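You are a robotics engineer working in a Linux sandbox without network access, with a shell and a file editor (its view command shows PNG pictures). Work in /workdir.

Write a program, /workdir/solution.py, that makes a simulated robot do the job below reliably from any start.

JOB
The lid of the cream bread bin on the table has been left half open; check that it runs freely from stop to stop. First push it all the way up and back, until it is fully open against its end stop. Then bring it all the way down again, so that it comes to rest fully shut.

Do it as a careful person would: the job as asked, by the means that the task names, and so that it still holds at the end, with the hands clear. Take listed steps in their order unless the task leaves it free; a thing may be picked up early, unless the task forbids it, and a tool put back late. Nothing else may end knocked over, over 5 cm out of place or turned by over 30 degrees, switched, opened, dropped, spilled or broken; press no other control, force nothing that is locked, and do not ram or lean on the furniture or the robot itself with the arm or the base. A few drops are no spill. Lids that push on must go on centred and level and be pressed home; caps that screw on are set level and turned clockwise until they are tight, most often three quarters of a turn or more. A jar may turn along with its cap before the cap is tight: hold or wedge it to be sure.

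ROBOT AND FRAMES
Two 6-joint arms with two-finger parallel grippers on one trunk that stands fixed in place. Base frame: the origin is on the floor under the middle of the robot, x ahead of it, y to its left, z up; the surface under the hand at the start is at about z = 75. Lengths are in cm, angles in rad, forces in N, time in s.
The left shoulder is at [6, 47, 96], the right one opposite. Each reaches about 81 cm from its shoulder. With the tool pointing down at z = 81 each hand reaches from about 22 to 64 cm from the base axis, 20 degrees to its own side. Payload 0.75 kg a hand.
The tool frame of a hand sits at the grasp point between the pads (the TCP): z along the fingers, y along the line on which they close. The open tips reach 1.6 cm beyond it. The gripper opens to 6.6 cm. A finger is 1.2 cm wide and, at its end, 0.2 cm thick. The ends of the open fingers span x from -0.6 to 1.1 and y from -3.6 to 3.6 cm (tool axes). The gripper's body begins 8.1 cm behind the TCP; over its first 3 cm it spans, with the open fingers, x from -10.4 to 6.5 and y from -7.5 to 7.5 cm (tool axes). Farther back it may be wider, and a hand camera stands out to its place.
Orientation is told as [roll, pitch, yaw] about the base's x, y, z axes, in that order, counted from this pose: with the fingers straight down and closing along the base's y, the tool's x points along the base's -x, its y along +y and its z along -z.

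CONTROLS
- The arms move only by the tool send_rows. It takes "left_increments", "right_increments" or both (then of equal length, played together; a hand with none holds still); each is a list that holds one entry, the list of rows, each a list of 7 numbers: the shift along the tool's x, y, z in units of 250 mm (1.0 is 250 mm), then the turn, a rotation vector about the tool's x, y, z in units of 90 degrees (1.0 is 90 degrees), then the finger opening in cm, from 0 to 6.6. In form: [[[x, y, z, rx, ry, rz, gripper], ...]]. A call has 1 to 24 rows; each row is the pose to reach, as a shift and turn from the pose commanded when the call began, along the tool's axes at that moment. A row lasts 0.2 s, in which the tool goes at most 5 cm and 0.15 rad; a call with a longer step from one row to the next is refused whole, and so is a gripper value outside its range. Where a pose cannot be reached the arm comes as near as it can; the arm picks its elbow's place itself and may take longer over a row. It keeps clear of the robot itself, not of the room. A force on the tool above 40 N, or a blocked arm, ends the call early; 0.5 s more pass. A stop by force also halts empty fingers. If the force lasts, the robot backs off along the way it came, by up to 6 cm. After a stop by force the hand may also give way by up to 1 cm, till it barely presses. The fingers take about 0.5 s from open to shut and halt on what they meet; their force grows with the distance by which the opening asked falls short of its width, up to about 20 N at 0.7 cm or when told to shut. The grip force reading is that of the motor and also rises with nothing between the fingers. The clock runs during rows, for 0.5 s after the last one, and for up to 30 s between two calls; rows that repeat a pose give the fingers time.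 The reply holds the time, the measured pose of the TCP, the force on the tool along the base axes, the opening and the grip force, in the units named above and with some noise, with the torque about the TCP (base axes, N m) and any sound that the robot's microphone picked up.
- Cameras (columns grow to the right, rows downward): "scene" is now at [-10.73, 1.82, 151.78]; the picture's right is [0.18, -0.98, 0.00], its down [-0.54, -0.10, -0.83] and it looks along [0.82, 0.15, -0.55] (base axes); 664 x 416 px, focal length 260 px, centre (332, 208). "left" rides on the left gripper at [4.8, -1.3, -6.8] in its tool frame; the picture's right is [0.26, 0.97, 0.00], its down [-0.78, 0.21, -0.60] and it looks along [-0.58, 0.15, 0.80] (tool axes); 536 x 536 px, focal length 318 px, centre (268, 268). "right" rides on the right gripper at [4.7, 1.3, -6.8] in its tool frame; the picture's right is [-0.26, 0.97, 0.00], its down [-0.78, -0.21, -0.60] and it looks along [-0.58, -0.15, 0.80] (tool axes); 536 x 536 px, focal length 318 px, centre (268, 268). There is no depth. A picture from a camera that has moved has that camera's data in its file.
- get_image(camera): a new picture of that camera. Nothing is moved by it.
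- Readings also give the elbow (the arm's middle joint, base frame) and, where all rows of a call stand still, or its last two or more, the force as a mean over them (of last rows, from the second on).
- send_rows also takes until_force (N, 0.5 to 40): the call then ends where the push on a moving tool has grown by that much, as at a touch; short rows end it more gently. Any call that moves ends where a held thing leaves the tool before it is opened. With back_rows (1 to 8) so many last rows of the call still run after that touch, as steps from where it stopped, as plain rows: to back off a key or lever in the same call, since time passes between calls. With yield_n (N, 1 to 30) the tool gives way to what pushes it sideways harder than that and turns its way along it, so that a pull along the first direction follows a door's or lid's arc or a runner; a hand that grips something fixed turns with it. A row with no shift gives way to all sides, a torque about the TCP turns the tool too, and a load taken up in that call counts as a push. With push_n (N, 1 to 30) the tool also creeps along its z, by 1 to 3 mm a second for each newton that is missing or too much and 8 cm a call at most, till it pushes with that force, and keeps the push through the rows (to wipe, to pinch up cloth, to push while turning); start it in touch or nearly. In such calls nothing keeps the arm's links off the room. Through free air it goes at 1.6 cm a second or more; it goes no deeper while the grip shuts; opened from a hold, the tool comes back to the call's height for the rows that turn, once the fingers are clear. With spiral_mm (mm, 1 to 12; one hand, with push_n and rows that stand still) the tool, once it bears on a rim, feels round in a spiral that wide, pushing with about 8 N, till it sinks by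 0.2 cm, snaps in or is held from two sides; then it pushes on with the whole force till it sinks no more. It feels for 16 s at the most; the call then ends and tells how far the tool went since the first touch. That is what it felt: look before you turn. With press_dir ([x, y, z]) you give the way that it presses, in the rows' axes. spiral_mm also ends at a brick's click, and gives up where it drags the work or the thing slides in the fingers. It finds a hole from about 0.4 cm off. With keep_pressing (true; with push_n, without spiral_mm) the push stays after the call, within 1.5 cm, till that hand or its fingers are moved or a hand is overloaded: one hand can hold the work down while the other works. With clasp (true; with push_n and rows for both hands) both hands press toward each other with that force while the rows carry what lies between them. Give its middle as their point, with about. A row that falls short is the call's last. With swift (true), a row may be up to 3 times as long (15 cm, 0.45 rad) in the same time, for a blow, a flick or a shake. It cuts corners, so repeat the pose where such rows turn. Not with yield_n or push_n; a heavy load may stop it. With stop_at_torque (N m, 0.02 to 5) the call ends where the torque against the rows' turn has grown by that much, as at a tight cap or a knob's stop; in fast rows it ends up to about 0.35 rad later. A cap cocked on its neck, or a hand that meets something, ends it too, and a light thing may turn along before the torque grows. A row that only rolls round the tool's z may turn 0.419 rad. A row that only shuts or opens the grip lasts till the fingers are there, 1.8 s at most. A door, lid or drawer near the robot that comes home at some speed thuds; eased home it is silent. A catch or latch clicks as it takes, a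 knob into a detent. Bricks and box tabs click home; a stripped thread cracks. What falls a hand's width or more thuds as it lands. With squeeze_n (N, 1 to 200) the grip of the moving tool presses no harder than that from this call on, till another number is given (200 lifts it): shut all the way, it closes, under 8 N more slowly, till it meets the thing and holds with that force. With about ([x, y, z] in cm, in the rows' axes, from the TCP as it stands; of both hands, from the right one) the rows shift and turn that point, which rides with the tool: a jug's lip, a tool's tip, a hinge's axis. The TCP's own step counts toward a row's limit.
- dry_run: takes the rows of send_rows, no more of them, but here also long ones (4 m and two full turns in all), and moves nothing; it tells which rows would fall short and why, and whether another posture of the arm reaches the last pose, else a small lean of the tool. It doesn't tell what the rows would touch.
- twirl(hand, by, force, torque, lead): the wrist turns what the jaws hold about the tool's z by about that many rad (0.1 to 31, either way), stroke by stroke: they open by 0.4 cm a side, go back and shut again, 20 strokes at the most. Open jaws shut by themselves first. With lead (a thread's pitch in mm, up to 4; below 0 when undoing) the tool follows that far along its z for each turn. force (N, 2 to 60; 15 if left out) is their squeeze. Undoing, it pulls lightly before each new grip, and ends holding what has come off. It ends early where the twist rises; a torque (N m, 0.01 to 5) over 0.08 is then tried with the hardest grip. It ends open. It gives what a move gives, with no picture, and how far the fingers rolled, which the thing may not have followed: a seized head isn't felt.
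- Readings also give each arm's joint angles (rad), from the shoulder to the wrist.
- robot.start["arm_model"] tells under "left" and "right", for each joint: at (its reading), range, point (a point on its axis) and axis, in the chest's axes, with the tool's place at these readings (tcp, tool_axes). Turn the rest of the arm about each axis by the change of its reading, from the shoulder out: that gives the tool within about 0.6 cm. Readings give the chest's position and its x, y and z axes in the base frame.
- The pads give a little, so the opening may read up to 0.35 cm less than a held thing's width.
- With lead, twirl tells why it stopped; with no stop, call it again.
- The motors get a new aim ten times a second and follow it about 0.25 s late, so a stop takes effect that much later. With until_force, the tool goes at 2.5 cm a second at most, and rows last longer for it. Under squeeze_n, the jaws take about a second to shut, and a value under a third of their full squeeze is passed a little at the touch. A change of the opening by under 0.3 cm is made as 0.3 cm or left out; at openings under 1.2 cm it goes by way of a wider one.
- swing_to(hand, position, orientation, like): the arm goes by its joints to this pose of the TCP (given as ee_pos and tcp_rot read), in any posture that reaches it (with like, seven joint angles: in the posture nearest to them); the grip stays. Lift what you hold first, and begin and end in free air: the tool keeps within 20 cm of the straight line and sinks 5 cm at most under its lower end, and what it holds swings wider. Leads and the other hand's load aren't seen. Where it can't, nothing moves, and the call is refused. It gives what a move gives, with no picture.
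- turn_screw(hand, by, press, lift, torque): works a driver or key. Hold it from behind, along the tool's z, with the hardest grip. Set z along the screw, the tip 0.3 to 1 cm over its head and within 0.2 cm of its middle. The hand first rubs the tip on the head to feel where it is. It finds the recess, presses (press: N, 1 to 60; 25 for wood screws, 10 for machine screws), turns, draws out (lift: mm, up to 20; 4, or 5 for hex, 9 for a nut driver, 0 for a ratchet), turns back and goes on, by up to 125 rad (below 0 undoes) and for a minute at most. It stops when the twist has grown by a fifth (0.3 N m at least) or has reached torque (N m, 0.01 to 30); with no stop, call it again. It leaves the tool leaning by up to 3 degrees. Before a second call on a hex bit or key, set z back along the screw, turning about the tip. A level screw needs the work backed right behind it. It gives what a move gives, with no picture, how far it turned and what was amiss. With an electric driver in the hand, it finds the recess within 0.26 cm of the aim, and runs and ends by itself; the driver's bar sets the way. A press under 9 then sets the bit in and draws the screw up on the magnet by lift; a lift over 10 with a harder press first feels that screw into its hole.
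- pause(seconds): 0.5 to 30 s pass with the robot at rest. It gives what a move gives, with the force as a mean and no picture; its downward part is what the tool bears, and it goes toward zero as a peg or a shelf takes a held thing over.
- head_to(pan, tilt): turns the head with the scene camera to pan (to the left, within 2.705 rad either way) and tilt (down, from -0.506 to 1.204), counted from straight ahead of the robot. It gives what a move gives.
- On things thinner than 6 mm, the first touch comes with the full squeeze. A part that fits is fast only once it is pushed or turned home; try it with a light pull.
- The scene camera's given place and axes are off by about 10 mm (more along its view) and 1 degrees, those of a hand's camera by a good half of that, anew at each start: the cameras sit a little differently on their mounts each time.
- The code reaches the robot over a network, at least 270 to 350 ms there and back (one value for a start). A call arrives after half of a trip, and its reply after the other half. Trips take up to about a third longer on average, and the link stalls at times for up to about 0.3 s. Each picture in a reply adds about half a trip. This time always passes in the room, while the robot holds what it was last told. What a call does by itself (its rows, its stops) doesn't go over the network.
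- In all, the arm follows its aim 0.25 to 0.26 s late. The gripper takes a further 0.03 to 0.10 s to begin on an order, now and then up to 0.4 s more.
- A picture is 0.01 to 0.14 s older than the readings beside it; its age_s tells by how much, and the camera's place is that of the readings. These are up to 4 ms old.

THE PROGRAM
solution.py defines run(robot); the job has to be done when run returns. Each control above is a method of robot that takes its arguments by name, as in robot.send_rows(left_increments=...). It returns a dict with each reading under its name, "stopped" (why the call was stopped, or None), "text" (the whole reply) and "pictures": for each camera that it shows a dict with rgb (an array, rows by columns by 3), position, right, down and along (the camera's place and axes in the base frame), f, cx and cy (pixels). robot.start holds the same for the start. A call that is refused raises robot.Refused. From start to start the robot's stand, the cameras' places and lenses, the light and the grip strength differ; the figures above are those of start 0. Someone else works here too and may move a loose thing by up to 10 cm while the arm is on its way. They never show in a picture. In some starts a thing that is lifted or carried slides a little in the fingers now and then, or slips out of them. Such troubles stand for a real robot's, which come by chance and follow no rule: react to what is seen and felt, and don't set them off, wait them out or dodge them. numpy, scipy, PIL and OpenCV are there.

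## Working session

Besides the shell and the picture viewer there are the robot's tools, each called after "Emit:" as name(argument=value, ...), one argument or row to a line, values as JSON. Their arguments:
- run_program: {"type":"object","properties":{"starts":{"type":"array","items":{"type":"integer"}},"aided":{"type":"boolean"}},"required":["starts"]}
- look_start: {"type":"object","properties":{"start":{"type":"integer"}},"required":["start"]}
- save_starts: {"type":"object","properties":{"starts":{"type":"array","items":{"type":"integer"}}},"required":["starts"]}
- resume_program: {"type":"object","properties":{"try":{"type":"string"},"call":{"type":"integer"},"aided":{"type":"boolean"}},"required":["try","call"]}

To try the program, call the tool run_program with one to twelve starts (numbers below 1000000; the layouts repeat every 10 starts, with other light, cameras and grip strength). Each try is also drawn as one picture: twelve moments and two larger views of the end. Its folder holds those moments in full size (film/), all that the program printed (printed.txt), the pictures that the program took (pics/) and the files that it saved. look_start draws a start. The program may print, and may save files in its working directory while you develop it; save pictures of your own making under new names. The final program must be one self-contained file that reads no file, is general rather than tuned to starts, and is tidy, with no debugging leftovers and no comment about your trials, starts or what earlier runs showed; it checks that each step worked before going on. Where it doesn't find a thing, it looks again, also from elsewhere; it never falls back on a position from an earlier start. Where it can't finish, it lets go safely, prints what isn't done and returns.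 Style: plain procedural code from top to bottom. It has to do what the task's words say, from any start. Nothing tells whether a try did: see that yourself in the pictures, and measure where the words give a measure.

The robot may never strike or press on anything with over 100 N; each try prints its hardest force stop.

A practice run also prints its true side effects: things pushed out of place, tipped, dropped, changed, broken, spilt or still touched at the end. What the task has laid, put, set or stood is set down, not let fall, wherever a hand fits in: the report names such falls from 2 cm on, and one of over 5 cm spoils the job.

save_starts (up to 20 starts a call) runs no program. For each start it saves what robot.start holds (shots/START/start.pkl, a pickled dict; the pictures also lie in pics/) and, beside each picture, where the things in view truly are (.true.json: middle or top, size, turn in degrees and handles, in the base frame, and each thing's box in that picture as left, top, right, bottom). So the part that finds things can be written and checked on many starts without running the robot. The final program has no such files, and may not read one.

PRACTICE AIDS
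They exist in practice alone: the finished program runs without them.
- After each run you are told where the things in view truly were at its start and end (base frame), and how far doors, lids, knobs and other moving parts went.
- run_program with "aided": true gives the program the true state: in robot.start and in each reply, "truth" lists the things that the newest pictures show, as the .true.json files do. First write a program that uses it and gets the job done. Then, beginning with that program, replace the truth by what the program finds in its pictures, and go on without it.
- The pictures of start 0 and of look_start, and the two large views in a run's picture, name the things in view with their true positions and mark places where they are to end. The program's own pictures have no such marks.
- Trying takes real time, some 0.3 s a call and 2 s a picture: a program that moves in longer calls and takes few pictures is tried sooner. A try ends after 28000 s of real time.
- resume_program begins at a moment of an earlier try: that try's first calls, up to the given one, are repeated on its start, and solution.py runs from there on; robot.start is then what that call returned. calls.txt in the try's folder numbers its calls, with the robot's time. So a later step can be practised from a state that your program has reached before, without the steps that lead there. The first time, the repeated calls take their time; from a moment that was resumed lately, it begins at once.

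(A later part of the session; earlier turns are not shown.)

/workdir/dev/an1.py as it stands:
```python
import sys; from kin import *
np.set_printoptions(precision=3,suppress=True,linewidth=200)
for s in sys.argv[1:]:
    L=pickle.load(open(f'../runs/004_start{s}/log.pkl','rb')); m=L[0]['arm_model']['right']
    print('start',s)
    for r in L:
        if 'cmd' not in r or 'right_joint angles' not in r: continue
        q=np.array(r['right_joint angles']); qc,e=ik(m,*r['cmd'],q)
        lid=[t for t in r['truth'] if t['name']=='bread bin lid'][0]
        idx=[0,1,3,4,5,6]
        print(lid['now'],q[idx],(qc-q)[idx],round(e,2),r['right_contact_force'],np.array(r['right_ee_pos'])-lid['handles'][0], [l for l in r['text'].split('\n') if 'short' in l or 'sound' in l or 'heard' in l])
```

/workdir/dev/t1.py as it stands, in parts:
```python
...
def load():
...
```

View /workdir/pics/a.png

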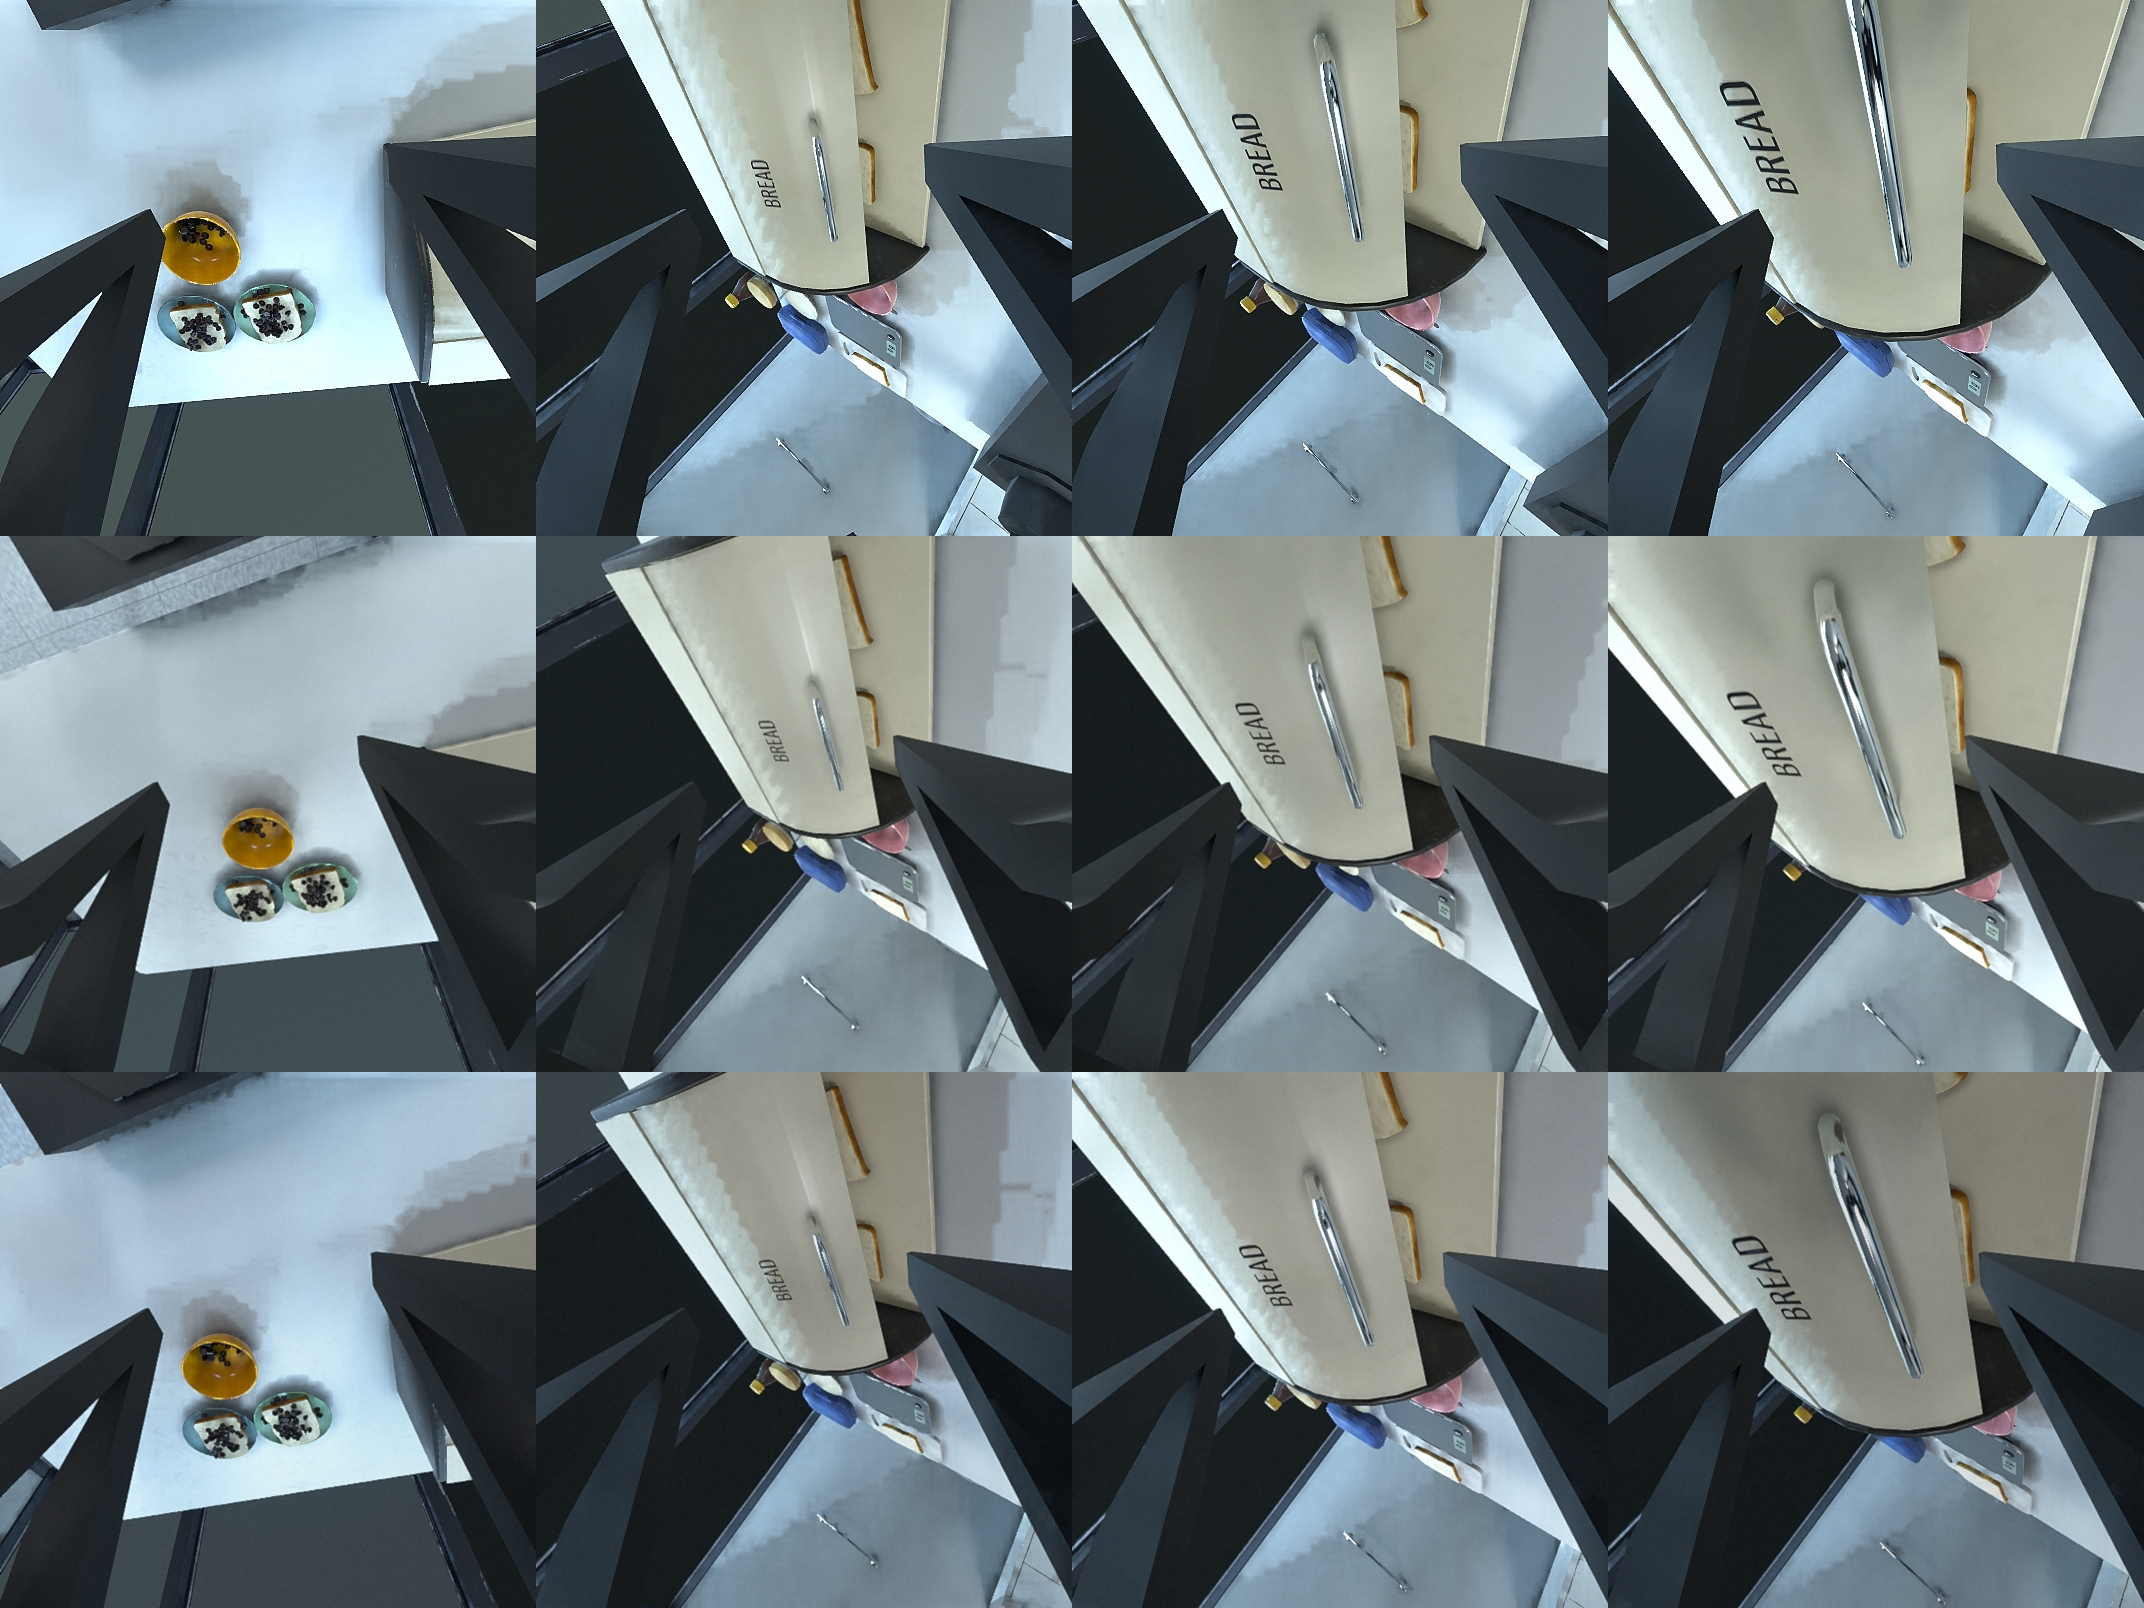

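```bash
cd /workdir/dev; python an1.py 1 2 3 | cut -c1-230
```

```text
start 1
35.0 [ 1.051  0.148  1.983 -0.965  0.635  0.082] [-0.001 -0.002 -0.019  0.001 -0.002  0.001] 0.0 [-7.4, -12.0, 1.3] [-3.31 -2.1   3.52] []
35.0 [ 0.988  0.291  1.911 -1.047  0.553  0.138] [-0.003 -0.001 -0.015 -0.004 -0.006  0.007] 0.0 [-9.8, -11.1, 3.9] [ 0.14 -0.98 -0.08] []
35.9 [ 0.986  0.293  1.909 -1.052  0.546  0.18 ] [-0.001 -0.003 -0.013  0.001  0.001 -0.035] 0.0 [-6.3, -4.6, 3.9] [ 0.03 -0.89 -0.29] []
38.6 [ 0.963  0.291  1.88  -0.974  0.541  0.084] [-0.015 -0.016 -0.019 -0.002  0.007 -0.05 ] 0.0 [-8.9, -4.7, -2.8] [ 0.   -0.85 -0.24] []
47.6 [ 0.909  0.3    1.794 -0.864  0.548 -0.077] [-0.009 -0.008 -0.017 -0.008  0.007 -0.04 ] 0.0 [-11.4, -10.2, -3.7] [ 0.06 -0.86 -0.29] []
55.5 [ 0.862  0.33   1.702 -0.766  0.562 -0.216] [-0.011 -0.006 -0.018 -0.009  0.002 -0.042] 0.0 [-13.0, -10.8, -2.5] [ 0.01 -0.83 -0.24] []
63.8 [ 0.813  0.374  1.6   -0.679  0.574 -0.344] [-0.009 -0.004 -0.018 -0.007  0.003 -0.041] 0.0 [-13.7, -10.5, -3.4] [ 0.06 -0.79 -0.24] []
70.3 [ 0.778  0.419  1.513 -0.62   0.583 -0.431] [-0.008 -0.005 -0.012 -0.005  0.005 -0.041] 0.0 [-13.7, -10.8, -2.6] [ 0.2  -0.79 -0.29] []
73.4 [ 0.761  0.443  1.468 -0.59   0.592 -0.475] [-0.007 -0.005 -0.009 -0.007  0.002 -0.038] 0.0 [-14.9, -11.5, -2.9] [ 0.16 -0.78 -0.28] []
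75.3 [ 0.75   0.459  1.44  -0.572  0.597 -0.499] [-0.006 -0.004 -0.01  -0.006  0.001 -0.041] 0.0 [-15.8, -11.3, -2.5] [ 0.21 -0.77 -0.23] []
77.2 [ 0.74   0.476  1.41  -0.555  0.602 -0.524] [-0.007 -0.004 -0.009 -0.005  0.    -0.041] 0.0 [-15.3, -11.0, -2.1] [ 0.24 -0.76 -0.33] []
78.0 [ 0.735  0.487  1.391 -0.536  0.609 -0.545] [-0.012  0.004 -0.02  -0.007 -0.002 -0.045] 0.0 [-22.3, -15.8, 1.0] [ 0.25 -0.73 -0.28] []
78.0 [ 0.726  0.499  1.365 -0.525  0.613 -0.562] [-0.01   0.006 -0.016 -0.005 -0.003 -0.046] 0.0 [-22.7, -15.5, 0.5] [ 0.25 -0.75 -0.26] []
76.3 [ 0.747  0.469  1.433 -0.593  0.586 -0.489] [ 0.002 -0.021  0.015  0.001  0.005 -0.032] 0.0 [17.3, 16.6, 7.1] [ 0.33 -0.76 -0.44] []
68.1 [ 0.791  0.408  1.545 -0.67   0.571 -0.379] [ 0.001 -0.022  0.014 -0.001  0.005 -0.03 ] 0.0 [16.5, 16.3, 5.7] [ 0.31 -0.76 -0.49] []
60.0 [ 0.836  0.36   1.648 -0.75   0.564 -0.26 ] [ 0.003 -0.023  0.014 -0.008 -0.001 -0.023] 0.0 [13.4, 15.3, 4.6] [ 0.25 -0.8  -0.51] []
52.1 [ 0.883  0.326  1.74  -0.841  0.557 -0.126] [ 0.004 -0.025  0.017 -0.013 -0.004 -0.019] 0.0 [10.3, 13.6, 4.5] [ 0.33 -0.85 -0.5 ] []
43.0 [ 0.937  0.307  1.834 -0.948  0.548  0.031] [-0.001 -0.026  0.009 -0.01  -0.002 -0.027] 0.0 [9.5, 14.8, 0.5] [ 0.37 -0.9  -0.6 ] []
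35.2 [ 0.981  0.305  1.909 -1.056  0.541  0.19 ] [ 0.003 -0.027  0.01  -0.012 -0.    -0.026] 0.0 [12.4, 16.6, -3.7] [ 0.36 -0.85 -0.61] []
29.7 [ 1.018  0.305  1.976 -1.171  0.541  0.349] [ 0.011 -0.013  0.008 -0.013 -0.002 -0.016] 0.0 [9.1, 6.3, 0.4] [ 0.32 -0.93 -0.6 ] []
22.6 [ 1.052  0.33   2.03  -1.295  0.543  0.518] [ 0.017 -0.006  0.006 -0.011 -0.003 -0.012] 0.0 [6.8, -0.1, 5.0] [ 0.45 -1.06 -0.68] []
14.1 [ 1.087  0.379  2.072 -1.414  0.546  0.693] [ 0.015 -0.005  0.001 -0.016 -0.002 -0.014] 0.0 [2.7, -2.8, 7.4] [ 0.48 -1.06 -0.75] []
7.9 [ 1.107  0.426  2.089 -1.499  0.552  0.812] [ 0.015 -0.005  0.002 -0.024 -0.002 -0.006] 0.0 [2.2, -4.4, 6.8] [ 0.58 -1.11 -0.76] []
3.6 [ 1.119  0.464  2.096 -1.562  0.557  0.899] [ 0.013 -0.007  0.002 -0.022 -0.002 -0.011] 0.0 [0.8, -4.5, 6.2] [ 0.64 -1.15 -0.78] []
0.0 [ 1.124  0.499  2.103 -1.625  0.562  0.979] [ 0.016 -0.004 -0.002 -0.018 -0.001 -0.013] 0.0 [2.6, -1.7, 4.8] [ 0.64 -1.18 -0.71] []
-0.0 [ 1.127  0.508  2.105 -1.672  0.576  1.026] [ 0.017  0.018 -0.004 -0.015 -0.01  -0.004] 0.0 [-1.9, -12.4, 18.0] [ 0.81 -1.11 -0.83] []
-0.0 [ 1.138  0.525  2.105 -1.674  0.567  1.016] [ 0.006  0.001 -0.004 -0.013 -0.001  0.006] 0.0 [-1.6, -5.1, 6.6] [ 0.15 -0.98 -1.66] []
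-0.0 [ 1.354  0.208  2.278 -1.285  0.696  0.747] [ 0.005 -0.034  0.005 -0.007  0.006  0.006] 0.0 [3.5, 14.2, -7.7] [-7.51 -2.87  5.71] []
-0.0 [ 1.356  0.206  2.278 -1.281  0.698  0.747] [ 0.003 -0.032  0.005 -0.011  0.004  0.006] 0.0 [4.4, 11.6, -7.9] [-7.52 -2.92  5.74] []
start 2
35.0 [ 0.92   0.435  1.546 -0.764  0.648 -0.237] [-0.006 -0.003 -0.019  0.003 -0.008 -0.007] 0.0 [-11.5, -12.8, 0.5] [-3.49 -1.96  3.29] []
35.0 [ 0.874  0.586  1.417 -0.756  0.607 -0.267] [-0.004 -0.008 -0.007 -0.009 -0.016  0.007] 0.0 [-12.1, -12.8, 1.8] [ 0.09 -0.82 -0.36] []
35.4 [ 0.873  0.586  1.415 -0.757  0.597 -0.267] [-0.003 -0.008 -0.005 -0.008 -0.006  0.007] 0.0 [-5.2, -3.7, 5.0] [ 0.13 -0.71 -0.41] []
38.3 [ 0.853  0.59   1.381 -0.693  0.602 -0.356] [-0.011 -0.012 -0.023 -0.005  0.01   0.001] 0.0 [-14.6, -13.3, -4.6] [ 0.15 -0.69 -0.3 ] []
46.9 [ 0.817  0.628  1.25  -0.597  0.658 -0.489] [-0.01  -0.01  -0.016 -0.006  0.001  0.003] 0.0 [-17.4, -16.2, -3.4] [ 0.25 -0.7  -0.34] []
54.5 [ 0.782  0.681  1.114 -0.517  0.71  -0.602] [-0.011 -0.002 -0.028 -0.002  0.004 -0.004] 0.0 [-19.3, -15.9, -3.4] [ 0.34 -0.7  -0.39] []
63.0 [ 0.745  0.766  0.929 -0.442  0.78  -0.717] [-0.009 -0.002 -0.025 -0.001  0.004  0.   ] 0.0 [-21.8, -18.4, -3.1] [ 0.43 -0.71 -0.4 ] []
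69.5 [ 0.717  0.859  0.738 -0.387  0.855 -0.803] [-0.007 -0.006 -0.011 -0.002 -0.001  0.006] 0.0 [-25.5, -19.8, -3.7] [ 0.48 -0.71 -0.34] []
72.8 [ 0.703  0.925  0.611 -0.36   0.908 -0.846] [-0.005 -0.013  0.002 -0.003 -0.007  0.008] 0.0 [-27.0, -21.5, -4.0] [ 0.51 -0.72 -0.38] []
74.4 [ 0.696  0.963  0.534 -0.346  0.939 -0.869] [-0.006 -0.001 -0.019  0.002  0.004  0.001] 0.0 [-27.2, -22.0, -3.1] [ 0.5  -0.7  -0.35] []
76.1 [ 0.689  1.023  0.417 -0.326  0.988 -0.902] [-0.007  0.013 -0.045  0.004  0.018 -0.003] 0.0 [-23.4, -18.3, -1.9] [ 0.6  -0.66 -0.32] []
76.8 [ 0.686  1.112  0.239 -0.307  1.066 -0.939] [-0.012  0.015 -0.043  0.006  0.011 -0.004] 0.23 [-3.7, -0.8, 4.1] [ 0.83 -0.51 -0.35] ['right hand out of reach, approached as far as the arm can: row 4 (row 4: the arm is stretche
77.2 [ 0.684  1.134  0.201 -0.304  1.077 -0.946] [-0.016 -0.003 -0.005  0.007 -0.015 -0.003] 0.53 [-1.0, 2.5, 4.7] [ 0.8  -0.51 -0.38] ['right hand out of reach, approached as far as the arm can: row 3 (row 3: the arm is stretched
72.1 [ 0.705  0.894  0.679 -0.377  0.859 -0.824] [-0.011  0.04  -0.103  0.021  0.054 -0.025] 0.0 [25.3, 22.1, 12.1] [ 0.59 -0.73 -0.46] []
64.1 [ 0.74   0.778  0.911 -0.447  0.771 -0.716] [-0.013  0.014 -0.056  0.02   0.028 -0.024] 0.0 [21.0, 20.7, 9.8] [ 0.53 -0.74 -0.55] []
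55.6 [ 0.777  0.696  1.091 -0.518  0.71  -0.606] [-0.015  0.003 -0.043  0.016  0.015 -0.024] 0.0 [16.7, 19.5, 7.0] [ 0.54 -0.73 -0.56] []
47.3 [ 0.813  0.641  1.237 -0.602  0.654 -0.485] [-0.015 -0.008 -0.034  0.017  0.013 -0.027] 0.0 [14.8, 18.6, 3.4] [ 0.56 -0.72 -0.66] []
38.1 [ 0.852  0.607  1.365 -0.693  0.611 -0.356] [-0.018 -0.019 -0.033  0.015  0.008 -0.027] 0.0 [15.5, 21.1, -1.2] [ 0.47 -0.74 -0.72] []
29.8 [ 0.885  0.595  1.463 -0.796  0.571 -0.216] [-0.017 -0.032 -0.023  0.015  0.008 -0.026] 0.0 [15.4, 21.5, -4.6] [ 0.48 -0.73 -0.79] []
22.2 [ 0.915  0.593  1.55  -0.909  0.543 -0.066] [-0.014 -0.036 -0.021  0.015  0.002 -0.025] 0.0 [15.8, 20.8, -7.6] [ 0.44 -0.78 -0.84] []
17.2 [ 0.935  0.593  1.618 -1.033  0.522  0.08 ] [-0.005 -0.025 -0.019  0.017 -0.004 -0.012] 0.0 [12.7, 15.1, -6.0] [ 0.34 -0.81 -0.92] []
14.5 [ 0.949  0.595  1.667 -1.159  0.506  0.22 ] [ 0.005  0.002 -0.017  0.014 -0.008  0.012] 0.0 [11.1, 4.6, 1.1] [ 0.33 -0.82 -0.92] []
8.4 [ 0.967  0.623  1.7   -1.265  0.499  0.353] [ 0.001  0.005 -0.024  0.023 -0.012  0.   ] 0.0 [9.3, 4.0, 2.6] [ 0.29 -0.8  -0.88] []
4.3 [ 0.976  0.649  1.712 -1.328  0.494  0.431] [-0.     0.005 -0.025  0.021 -0.013  0.001] 0.0 [4.8, 2.2, 4.9] [ 0.31 -0.83 -0.93] []
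0.4 [ 0.983  0.677  1.723 -1.398  0.49   0.515] [-0.002  0.006 -0.03   0.028 -0.013 -0.008] 0.0 [6.8, 2.4, 3.9] [ 0.36 -0.88 -1.03] []
-0.0 [ 0.983  0.688  1.723 -1.443  0.49   0.562] [ 0.002  0.018 -0.029  0.027 -0.015 -0.   ] 0.0 [0.5, -5.1, 13.5] [ 0.45 -0.77 -1.1 ] []
-0.0 [ 0.995  0.702  1.723 -1.443  0.482  0.602] [-0.01   0.004 -0.029  0.027 -0.007 -0.04 ] 0.0 [0.3, 0.0, 4.9] [-0.3  -0.38 -1.96] []
-0.0 [ 1.14   0.389  1.988 -1.251  0.588  0.503] [-0.013 -0.024 -0.024  0.014  0.001 -0.03 ] 0.0 [7.3, 12.4, -8.5] [-7.69 -2.61  5.08] []
-0.0 [ 1.14   0.387  1.99  -1.25   0.588  0.503] [-0.013 -0.022 -0.026  0.013  0.001 -0.03 ] 0.0 [0.9, -0.8, -0.6] [-7.73 -2.68  5.11] []
start 3
35.0 [ 0.939  0.225  1.871 -0.892  0.578 -0.072] [-0.002 -0.    -0.019 -0.004 -0.002  0.005] 0.0 [-9.1, -11.0, 1.1] [-3.43 -2.04  3.45] []
35.0 [ 0.89   0.375  1.778 -0.942  0.51  -0.042] [-0.006 -0.004 -0.013 -0.015 -0.007  0.015] 0.0 [-10.2, -11.5, 2.4] [-0.02 -0.82 -0.22] []
36.2 [ 0.888  0.377  1.777 -0.958  0.508 -0.049] [-0.004 -0.006 -0.012  0.001 -0.005  0.022] 0.0 [-10.6, -11.7, 3.3] [-0.13 -0.83 -0.55] []
39.4 [ 0.866  0.377  1.742 -0.874  0.508 -0.162] [-0.014 -0.014 -0.019  0.003  0.004  0.017] 0.0 [-12.2, -11.0, -3.7] [-0.11 -0.83 -0.48] []
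47.4 [ 0.822  0.398  1.646 -0.757  0.532 -0.319] [-0.012 -0.01  -0.021  0.002  0.003  0.018] 0.0 [-14.0, -13.1, -2.9] [-0.05 -0.87 -0.45] []
55.7 [ 0.777  0.436  1.536 -0.653  0.557 -0.464] [-0.008 -0.006 -0.021  0.001  0.006  0.022] 0.0 [-16.1, -13.6, -1.8] [ 0.02 -0.89 -0.39] []
63.8 [ 0.737  0.489  1.417 -0.564  0.588 -0.588] [-0.009 -0.003 -0.023  0.003  0.006  0.022] 0.0 [-17.6, -14.7, -1.5] [ 0.16 -0.92 -0.37] []
70.0 [ 0.705  0.541  1.316 -0.508  0.614 -0.67 ] [-0.005 -0.003 -0.022  0.008  0.007  0.02 ] 0.0 [-18.2, -14.5, -0.9] [ 0.22 -0.97 -0.48] []
73.1 [ 0.691  0.569  1.262 -0.476  0.63  -0.712] [-0.005 -0.002 -0.02   0.004  0.006  0.023] 0.0 [-19.2, -14.7, -1.4] [ 0.26 -0.98 -0.47] []
75.3 [ 0.681  0.592  1.222 -0.459  0.644 -0.738] [-0.004 -0.004 -0.017  0.005  0.002  0.024] 0.0 [-19.3, -15.5, -2.2] [ 0.27 -1.   -0.41] []
77.4 [ 0.672  0.614  1.182 -0.442  0.654 -0.763] [-0.004 -0.005 -0.014  0.005  0.003  0.025] 0.0 [-20.6, -16.5, -2.0] [ 0.34 -1.   -0.48] []
78.0 [ 0.665  0.632  1.147 -0.422  0.67  -0.787] [-0.005 -0.    -0.018  0.002 -0.002  0.026] 0.0 [-26.8, -19.4, -0.8] [ 0.39 -1.02 -0.48] []
78.0 [ 0.658  0.644  1.121 -0.412  0.679 -0.803] [-0.005  0.005 -0.021  0.004 -0.002  0.025] 0.0 [-27.5, -18.8, 0.2] [ 0.38 -1.03 -0.43] []
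76.3 [ 0.677  0.6    1.213 -0.471  0.632 -0.733] [ 0.004 -0.021  0.014  0.005  0.004  0.036] 0.0 [21.6, 16.6, 8.1] [ 0.37 -0.96 -0.43] []
68.0 [ 0.716  0.525  1.354 -0.55   0.595 -0.625] [ 0.003 -0.02   0.011  0.006  0.003  0.035] 0.0 [18.3, 15.5, 7.8] [ 0.31 -0.93 -0.6 ] []
59.6 [ 0.757  0.466  1.484 -0.639  0.56  -0.501] [ 0.001 -0.021  0.005  0.006  0.006  0.033] 0.0 [14.0, 14.7, 6.6] [ 0.3  -0.9  -0.63] []
51.5 [ 0.801  0.424  1.593 -0.738  0.538 -0.363] [-0.001 -0.024  0.009  0.004 -0.001  0.033] 0.0 [12.8, 13.5, 4.4] [ 0.24 -0.83 -0.72] []
43.1 [ 0.845  0.4    1.695 -0.852  0.515 -0.208] [-0.003 -0.029  0.007  0.003 -0.001  0.031] 0.0 [11.9, 14.9, 1.6] [ 0.24 -0.84 -0.84] []
34.7 [ 0.887  0.391  1.784 -0.979  0.494 -0.035] [-0.004 -0.032  0.006  0.003  0.001  0.027] 0.0 [10.1, 15.7, -1.6] [ 0.23 -0.84 -0.96] []
28.3 [ 0.92   0.393  1.857 -1.112  0.48   0.129] [ 0.001 -0.028  0.007 -0.002  0.002  0.045] 0.0 [13.0, 14.1, -4.6] [ 0.12 -0.81 -0.97] []
23.6 [ 0.948  0.398  1.918 -1.264  0.476  0.312] [ 0.008 -0.009  0.006  0.003 -0.001  0.053] 0.0 [8.7, 6.0, 2.7] [ 0.09 -0.83 -1.09] []
16.2 [ 0.977  0.433  1.967 -1.414  0.476  0.503] [ 0.008 -0.003  0.001  0.003 -0.001  0.054] 0.0 [7.9, 3.7, 4.5] [ 0.02 -0.89 -1.15] []
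9.8 [ 0.997  0.475  1.993 -1.522  0.48   0.642] [ 0.005 -0.003 -0.003 -0.     0.     0.055] 0.0 [1.9, -2.1, 5.7] [ 0.06 -0.96 -1.33] []
5.3 [ 1.007  0.51   2.004 -1.59   0.483  0.733] [ 0.004 -0.006 -0.005 -0.004  0.002  0.053] 0.0 [-0.8, -3.5, 7.5] [ 0.02 -1.03 -1.41] []
0.8 [ 1.014  0.548  2.011 -1.667  0.487  0.827] [ 0.004 -0.008 -0.008  0.004  0.004  0.044] 0.0 [-2.9, -2.5, 7.7] [ 0.   -1.04 -1.43] []
-0.0 [ 1.016  0.564  2.011 -1.716  0.497  0.88 ] [ 0.006  0.004 -0.007  0.003 -0.     0.05 ] 0.0 [-3.3, -5.9, 12.7] [ 0.14 -0.96 -1.52] []
-0.0 [ 1.021  0.564  2.011 -1.712  0.497  0.864] [ 0.001  0.004 -0.007 -0.001 -0.     0.066] 0.0 [-2.6, 0.1, 0.5] [-0.01 -0.87 -1.57] ["right hand out of reach, approached as far as the arm can: row 1 (row 1: the arm can't take th
-0.0 [ 1.204  0.248  2.243 -1.414  0.607  0.693] [-0.001 -0.04  -0.015  0.059  0.003 -0.012] 0.0 [6.4, 11.7, -9.3] [-8.   -3.34  5.37] []
-0.0 [ 1.208  0.244  2.244 -1.403  0.614  0.686] [-0.005 -0.036 -0.016  0.048 -0.004 -0.005] 0.0 [3.1, 7.4, -7.5] [-8.14 -3.49  5.4 ] []
```

```bash
cd /workdir/dev; cat > f1.py <<'E'
import pickle,numpy as np,cv2
from PIL import Image
from scipy.spatial.transform import Rotation as Rot
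np.set_printoptions(precision=2,suppress=True,linewidth=200)
R0=np.diag([-1.,1,-1])
ims=[];out=[]
for s in range(1,13):
    L=pickle.load(open(f'../runs/004_start{s}/log.pkl','rb'))
    pics=[r['pictures']['right'] for r in L if r['tag'] in ('start','park','pre20','pre11')]
    g=np.max([cv2.GaussianBlur(p['rgb'].mean(2).astype(np.float32),(0,0),1) for p in pics],0)
    th=0.6*np.median(g[100:300,200:330])
    m=cv2.morphologyEx((g<th).astype(np.uint8),cv2.MORPH_OPEN,np.ones((5,5)))
    n,lab,stt,_=cv2.connectedComponentsWithStats(m)
    v,u=np.nonzero(np.isin(lab,np.nonzero(stt[:,4]>5000)[0][1:]))
    tips=[]
    for sel,d in ((u<268,(0.4,-0.9)),(u>=268,(-0.7,-0.7))):
        k=np.argmax(np.where(sel,u*d[0]+v*d[1],-1e9)); tips.append((u[k],v[k]))
    s0=L[0]; p=pics[0]; R=Rot.from_euler('xyz',s0['right_tcp_rot']).as_matrix()@R0
    C=R.T@(p['position']-np.array(s0['right_ee_pos'])); A=np.array([p['right'],p['down'],p['along']])@R
    rays=[A.T@np.r_[(np.array(t)+0.5-268)/p['f'],1] for t in tips]
    d=np.linalg.lstsq(np.c_[-rays[0],rays[1]],[0,7.0,0],rcond=None)
    mid=C+(d[0][0]*rays[0]+d[0][1]*rays[1])/2
    print(s,'th',round(th),tips,'C',C,A[2],'mid',mid,'res',np.sqrt(d[1])); out.append(mid)
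    im=np.dstack([g]*3).astype(np.uint8).copy()
    for t in tips: cv2.circle(im,(int(t[0]),int(t[1])),4,(255,0,0),1)
    ims.append(im[80:400])
print(np.mean(out,0),np.std(out,0))
Image.fromarray(np.vstack([np.hstack(ims[i*3:i*3+3]) for i in range(4)])).save('../pics/a.png')
E
python f1.py
```

```text
1 th 140 [(np.int64(150), np.int64(210)), (np.int64(389), np.int64(144))] C [ 4.83  1.2  -6.59] [-0.58 -0.15  0.8 ] mid [1.65 0.21 2.1 ] res [0.13]
2 th 120 [(np.int64(157), np.int64(247)), (np.int64(358), np.int64(200))] C [ 4.78  1.2  -6.65] [-0.58 -0.15  0.8 ] mid [-0.11 -0.62  2.75] res [0.02]
3 th 122 [(np.int64(149), np.int64(238)), (np.int64(371), np.int64(181))] C [ 4.76  1.17 -6.63] [-0.58 -0.15  0.8 ] mid [ 0.66 -0.34  2.1 ] res [0.08]
4 th 134 [(np.int64(124), np.int64(213)), (np.int64(366), np.int64(152))] C [ 4.78  1.21 -6.65] [-0.58 -0.15  0.8 ] mid [ 1.7  -0.44  1.78] res [0.04]
5 th 142 [(np.int64(134), np.int64(212)), (np.int64(388), np.int64(147))] C [ 4.78  1.21 -6.66] [-0.58 -0.15  0.8 ] mid [1.8  0.03 1.48] res [0.02]
6 th 132 [(np.int64(144), np.int64(213)), (np.int64(370), np.int64(153))] C [ 5.03  1.27 -6.5 ] [-0.58 -0.15  0.8 ] mid [ 1.61 -0.15  2.54] res [0.07]
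7 th 98 [(np.int64(166), np.int64(235)), (np.int64(388), np.int64(181))] C [ 4.76  1.2  -6.64] [-0.58 -0.15  0.8 ] mid [0.51 0.2  2.23] res [0.02]
8 th 120 [(np.int64(179), np.int64(242)), (np.int64(373), np.int64(196))] C [ 4.28  1.03 -5.94] [-0.58 -0.15  0.8 ] mid [-0.88 -0.19  3.97] res [0.01]
9 th 123 [(np.int64(156), np.int64(247)), (np.int64(396), np.int64(191))] C [ 4.79  1.23 -6.64] [-0.58 -0.15  0.8 ] mid [0.61 0.16 1.37] res [0.01]
10 th 113 [(np.int64(134), np.int64(229)), (np.int64(381), np.int64(164))] C [ 4.77  1.19 -6.64] [-0.58 -0.15  0.8 ] mid [ 1.36 -0.2   1.4 ] res [0.09]
11 th 117 [(np.int64(174), np.int64(230)), (np.int64(367), np.int64(179))] C [ 4.77  1.19 -6.65] [-0.58 -0.15  0.8 ] mid [ 0.05 -0.11  3.54] res [0.14]
12 th 100 [(np.int64(163), np.int64(245)), (np.int64(384), np.int64(192))] C [ 4.8   1.19 -6.64] [-0.58 -0.15  0.8 ] mid [ 0.3  -0.01  2.04] res [0.02]
[ 0.77 -0.12  2.28] [0.82 0.25 0.78]
```

```bash
cd /workdir/dev; cat > an2.py <<'E'
import sys; from kin import *
np.set_printoptions(precision=3,suppress=True,linewidth=200)
for s in range(1,13):
    L=pickle.load(open(f'../runs/004_start{s}/log.pkl','rb')); m=L[0]['arm_model']['right']
    print('start',s)
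    M=[r for r in L if r['tag']=='move']
    for r in M[-4:]:
        q=np.array(r['right_joint angles']); qc,e=ik(m,*r['cmd'],q)
        idx=[0,1,3,4,5,6]
        print(r['t'],np.array(r['right_ee_pos'])-r['cmd'][0],(qc-q)[idx],r['right_contact_force'],r.get('right_mean force'),[l for l in r['text'].split('\n') if not l.startswith(('left','right_','t:','chest','head','right joints'))])
E
python an2.py | cut -c1-400
```

```text
start 1
54.8 [ 0.748 -0.61   0.688] [ 0.017  0.018 -0.004 -0.015 -0.01  -0.004] [-1.9, -12.4, 18.0] None []
56.9 [ 0.088 -0.48  -0.142] [ 0.006  0.001 -0.004 -0.013 -0.001  0.006] [-1.6, -5.1, 6.6] [-1.56, -6.1, 7.96] []
59.0 [-0.019 -0.175 -1.215] [ 0.005 -0.034  0.005 -0.007  0.006  0.006] [3.5, 14.2, -7.7] None []
60.7 [-0.029 -0.225 -1.185] [ 0.003 -0.032  0.005 -0.011  0.004  0.006] [4.4, 11.6, -7.9] [4.83, 11.64, -8.31] []
start 2
55.9 [-0.012 -0.77   0.418] [ 0.002  0.018 -0.029  0.027 -0.015 -0.   ] [0.5, -5.1, 13.5] None []
58.0 [-0.762 -0.38  -0.442] [-0.01   0.004 -0.029  0.027 -0.007 -0.04 ] [0.3, 0.0, 4.9] [0.68, -0.02, 6.21] []
60.3 [-0.899 -0.515 -1.845] [-0.013 -0.024 -0.024  0.014  0.001 -0.03 ] [7.3, 12.4, -8.5] None []
62.3 [-0.939 -0.585 -1.815] [-0.013 -0.022 -0.026  0.013  0.001 -0.03 ] [0.9, -0.8, -0.6] [0.82, -0.2, -0.39] []
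start 3
57.3 [ 0.078 -0.36  -0.002] [ 0.006  0.004 -0.007  0.003 -0.     0.05 ] [-3.3, -5.9, 12.7] None []
60.0 [-0.072 -0.27  -0.052] [ 0.001  0.004 -0.007 -0.001 -0.     0.066] [-2.6, 0.1, 0.5] [-2.19, -0.47, 0.42] ["right hand out of reach, approached as far as the arm can: row 1 (row 1: the arm can't take that pose from this posture; short by 0.0 cm and 0.052 rad)"]
62.2 [-0.109 -0.345 -1.555] [-0.001 -0.04  -0.015  0.059  0.003 -0.012] [6.4, 11.7, -9.3] None []
63.9 [-0.249 -0.495 -1.525] [-0.005 -0.036 -0.016  0.048 -0.004 -0.005] [3.1, 7.4, -7.5] [5.74, 10.93, -7.67] []
start 4
53.9 [ 1.348 -0.56   1.608] [ 0.025  0.033 -0.003  0.001 -0.02   0.004] [0.8, -16.4, 26.5] None []
55.9 [ 0.748 -0.44   0.698] [ 0.015  0.016 -0.003 -0.001 -0.013  0.004] [1.2, -7.8, 13.6] [2.07, -9.25, 15.24] []
58.1 [-0.129 -0.195 -1.345] [ 0.    -0.035 -0.001  0.002  0.006 -0.005] [3.8, 12.8, -8.0] None []
59.7 [-0.149 -0.235 -1.315] [ 0.    -0.034 -0.003  0.002  0.006 -0.003] [2.3, 11.8, -7.2] [3.14, 11.94, -8.2] []
start 5
58.2 [-0.242 -0.57   0.338] [-0.001  0.018 -0.03   0.038 -0.008  0.023] [-3.1, -7.9, 14.1] None []
60.5 [-0.642 -0.47  -0.492] [-0.006  0.004 -0.032  0.04  -0.003 -0.049] [0.7, 0.0, 4.9] [0.11, -0.13, 6.03] []
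62.8 [-0.749 -0.555 -2.035] [-0.009 -0.031 -0.027  0.035  0.006 -0.049] [7.2, 11.2, -8.6] None []
64.4 [-0.799 -0.675 -2.015] [-0.011 -0.029 -0.027  0.028  0.001 -0.042] [5.3, 8.8, -8.4] [6.25, 9.68, -8.36] []
start 6
54.5 [0.758 0.03  1.408] [ 0.01   0.024  0.004  0.004 -0.009  0.039] [-1.9, -6.6, 21.1] None []
57.4 [0.758 0.    1.388] [ 0.01   0.024  0.004  0.004 -0.009  0.048] [-1.7, -2.6, -0.1] [-1.42, -2.62, 0.62] []
59.6 [-0.169 -0.115 -1.385] [-0.    -0.036  0.003  0.002  0.006 -0.001] [5.4, 11.0, -8.1] None []
61.2 [-0.229 -0.175 -1.335] [-0.    -0.033  0.003 -0.008  0.004  0.012] [4.5, 10.7, -8.2] [4.83, 11.03, -8.66] []
start 7
58.5 [ 0.898 -0.4    1.328] [ 0.015  0.029 -0.003 -0.011 -0.017  0.035] [-1.3, -14.8, 24.4] None []
61.6 [ 0.898 -0.37   1.308] [ 0.015  0.029 -0.003 -0.008 -0.019  0.04 ] [-1.8, -1.3, 1.8] [-1.26, -2.42, 1.02] []
63.9 [-0.009 -0.215 -1.265] [ 0.004 -0.035 -0.     0.008  0.009 -0.008] [4.2, 12.5, -9.5] None []
66.0 [-0.039 -0.205 -1.215] [ 0.002 -0.033 -0.002  0.008  0.009 -0.011] [1.3, 0.8, 1.2] [0.36, 0.51, 0.39] []
start 8
58.3 [-0.122 -0.75   0.578] [ 0.     0.024 -0.032  0.026 -0.016  0.023] [-3.3, -9.3, 15.7] None []
60.5 [-0.732 -0.57  -0.332] [-0.011  0.008 -0.032  0.017 -0.013 -0.025] [-1.8, -4.2, 5.3] [-1.83, -5.14, 6.35] []
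62.9 [-0.779 -0.355 -1.925] [-0.013 -0.032 -0.017  0.016  0.001 -0.034] [7.6, 13.3, -8.5] None []
64.6 [-0.969 -0.465 -1.845] [-0.016 -0.027 -0.02   0.006 -0.003 -0.02 ] [4.7, 12.7, -9.2] [6.69, 13.42, -8.64] []
start 9
57.0 [ 0.338 -0.51   0.218] [ 0.01   0.008 -0.005 -0.011 -0.002  0.05 ] [-5.4, -11.9, 15.7] None []
60.0 [ 0.338 -0.52   0.218] [ 0.01   0.009 -0.005 -0.011 -0.004  0.063] [0.4, -0.8, 0.5] [-0.64, -1.24, 0.08] []
62.3 [-0.109 -0.045 -1.335] [-0.002 -0.038  0.01  -0.009 -0.003  0.006] [6.1, 12.4, -10.1] None []
64.1 [-0.259 -0.155 -1.295] [-0.004 -0.033  0.003 -0.011  0.001  0.009] [4.3, 8.9, -8.2] [5.3, 11.7, -8.0] []
start 10
56.3 [ 0.378 -0.36   0.468] [ 0.007  0.01  -0.003 -0.011 -0.007  0.017] [-5.2, -10.7, 16.1] None []
59.3 [ 0.378 -0.35   0.448] [ 0.007  0.01  -0.003 -0.008 -0.007  0.017] [-1.4, -1.4, 0.1] [-1.0, -1.56, 0.46] []
61.5 [ 0.071 -0.185 -1.415] [ 0.005 -0.038  0.004  0.005  0.006 -0.001] [6.1, 10.0, -8.5] None []
63.6 [ 0.061 -0.195 -1.335] [ 0.005 -0.036  0.004 -0.001  0.004 -0.   ] [1.3, 0.4, 1.1] [0.68, 0.32, 0.72] []
start 11
57.4 [ 0.738 -0.67   0.598] [ 0.018  0.015 -0.002 -0.02  -0.009  0.003] [-0.3, -12.3, 16.9] None []
59.7 [ 0.098 -0.29  -0.182] [ 0.003 -0.005 -0.002  0.002 -0.005 -0.006] [-1.5, -1.3, 5.7] [-0.82, -3.87, 7.52] []
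62.0 [ 0.071 -0.145 -1.335] [ 0.005 -0.037  0.004  0.01   0.011 -0.007] [4.7, 12.2, -8.7] None []
63.6 [ 0.001 -0.385 -1.325] [ 0.004 -0.035  0.    -0.006  0.004  0.005] [3.3, 7.8, -9.4] [3.54, 8.33, -9.06] []
start 12
56.4 [-0.022 -1.02   0.348] [ 0.003  0.02  -0.032  0.024 -0.02   0.005] [-3.1, -13.6, 14.0] None []
58.5 [-0.882 -0.42  -0.412] [-0.013  0.008 -0.032  0.024 -0.008 -0.038] [-3.4, -5.7, 5.0] [-2.78, -6.36, 6.52] []
60.8 [-0.839 -0.355 -1.855] [-0.014 -0.029 -0.019  0.013 -0.002 -0.031] [7.3, 12.0, -7.9] None []
62.9 [-0.899 -0.405 -1.895] [-0.014 -0.029 -0.02   0.012 -0.002 -0.031] [0.9, -0.2, -0.9] [0.93, 0.0, 0.03] []
```

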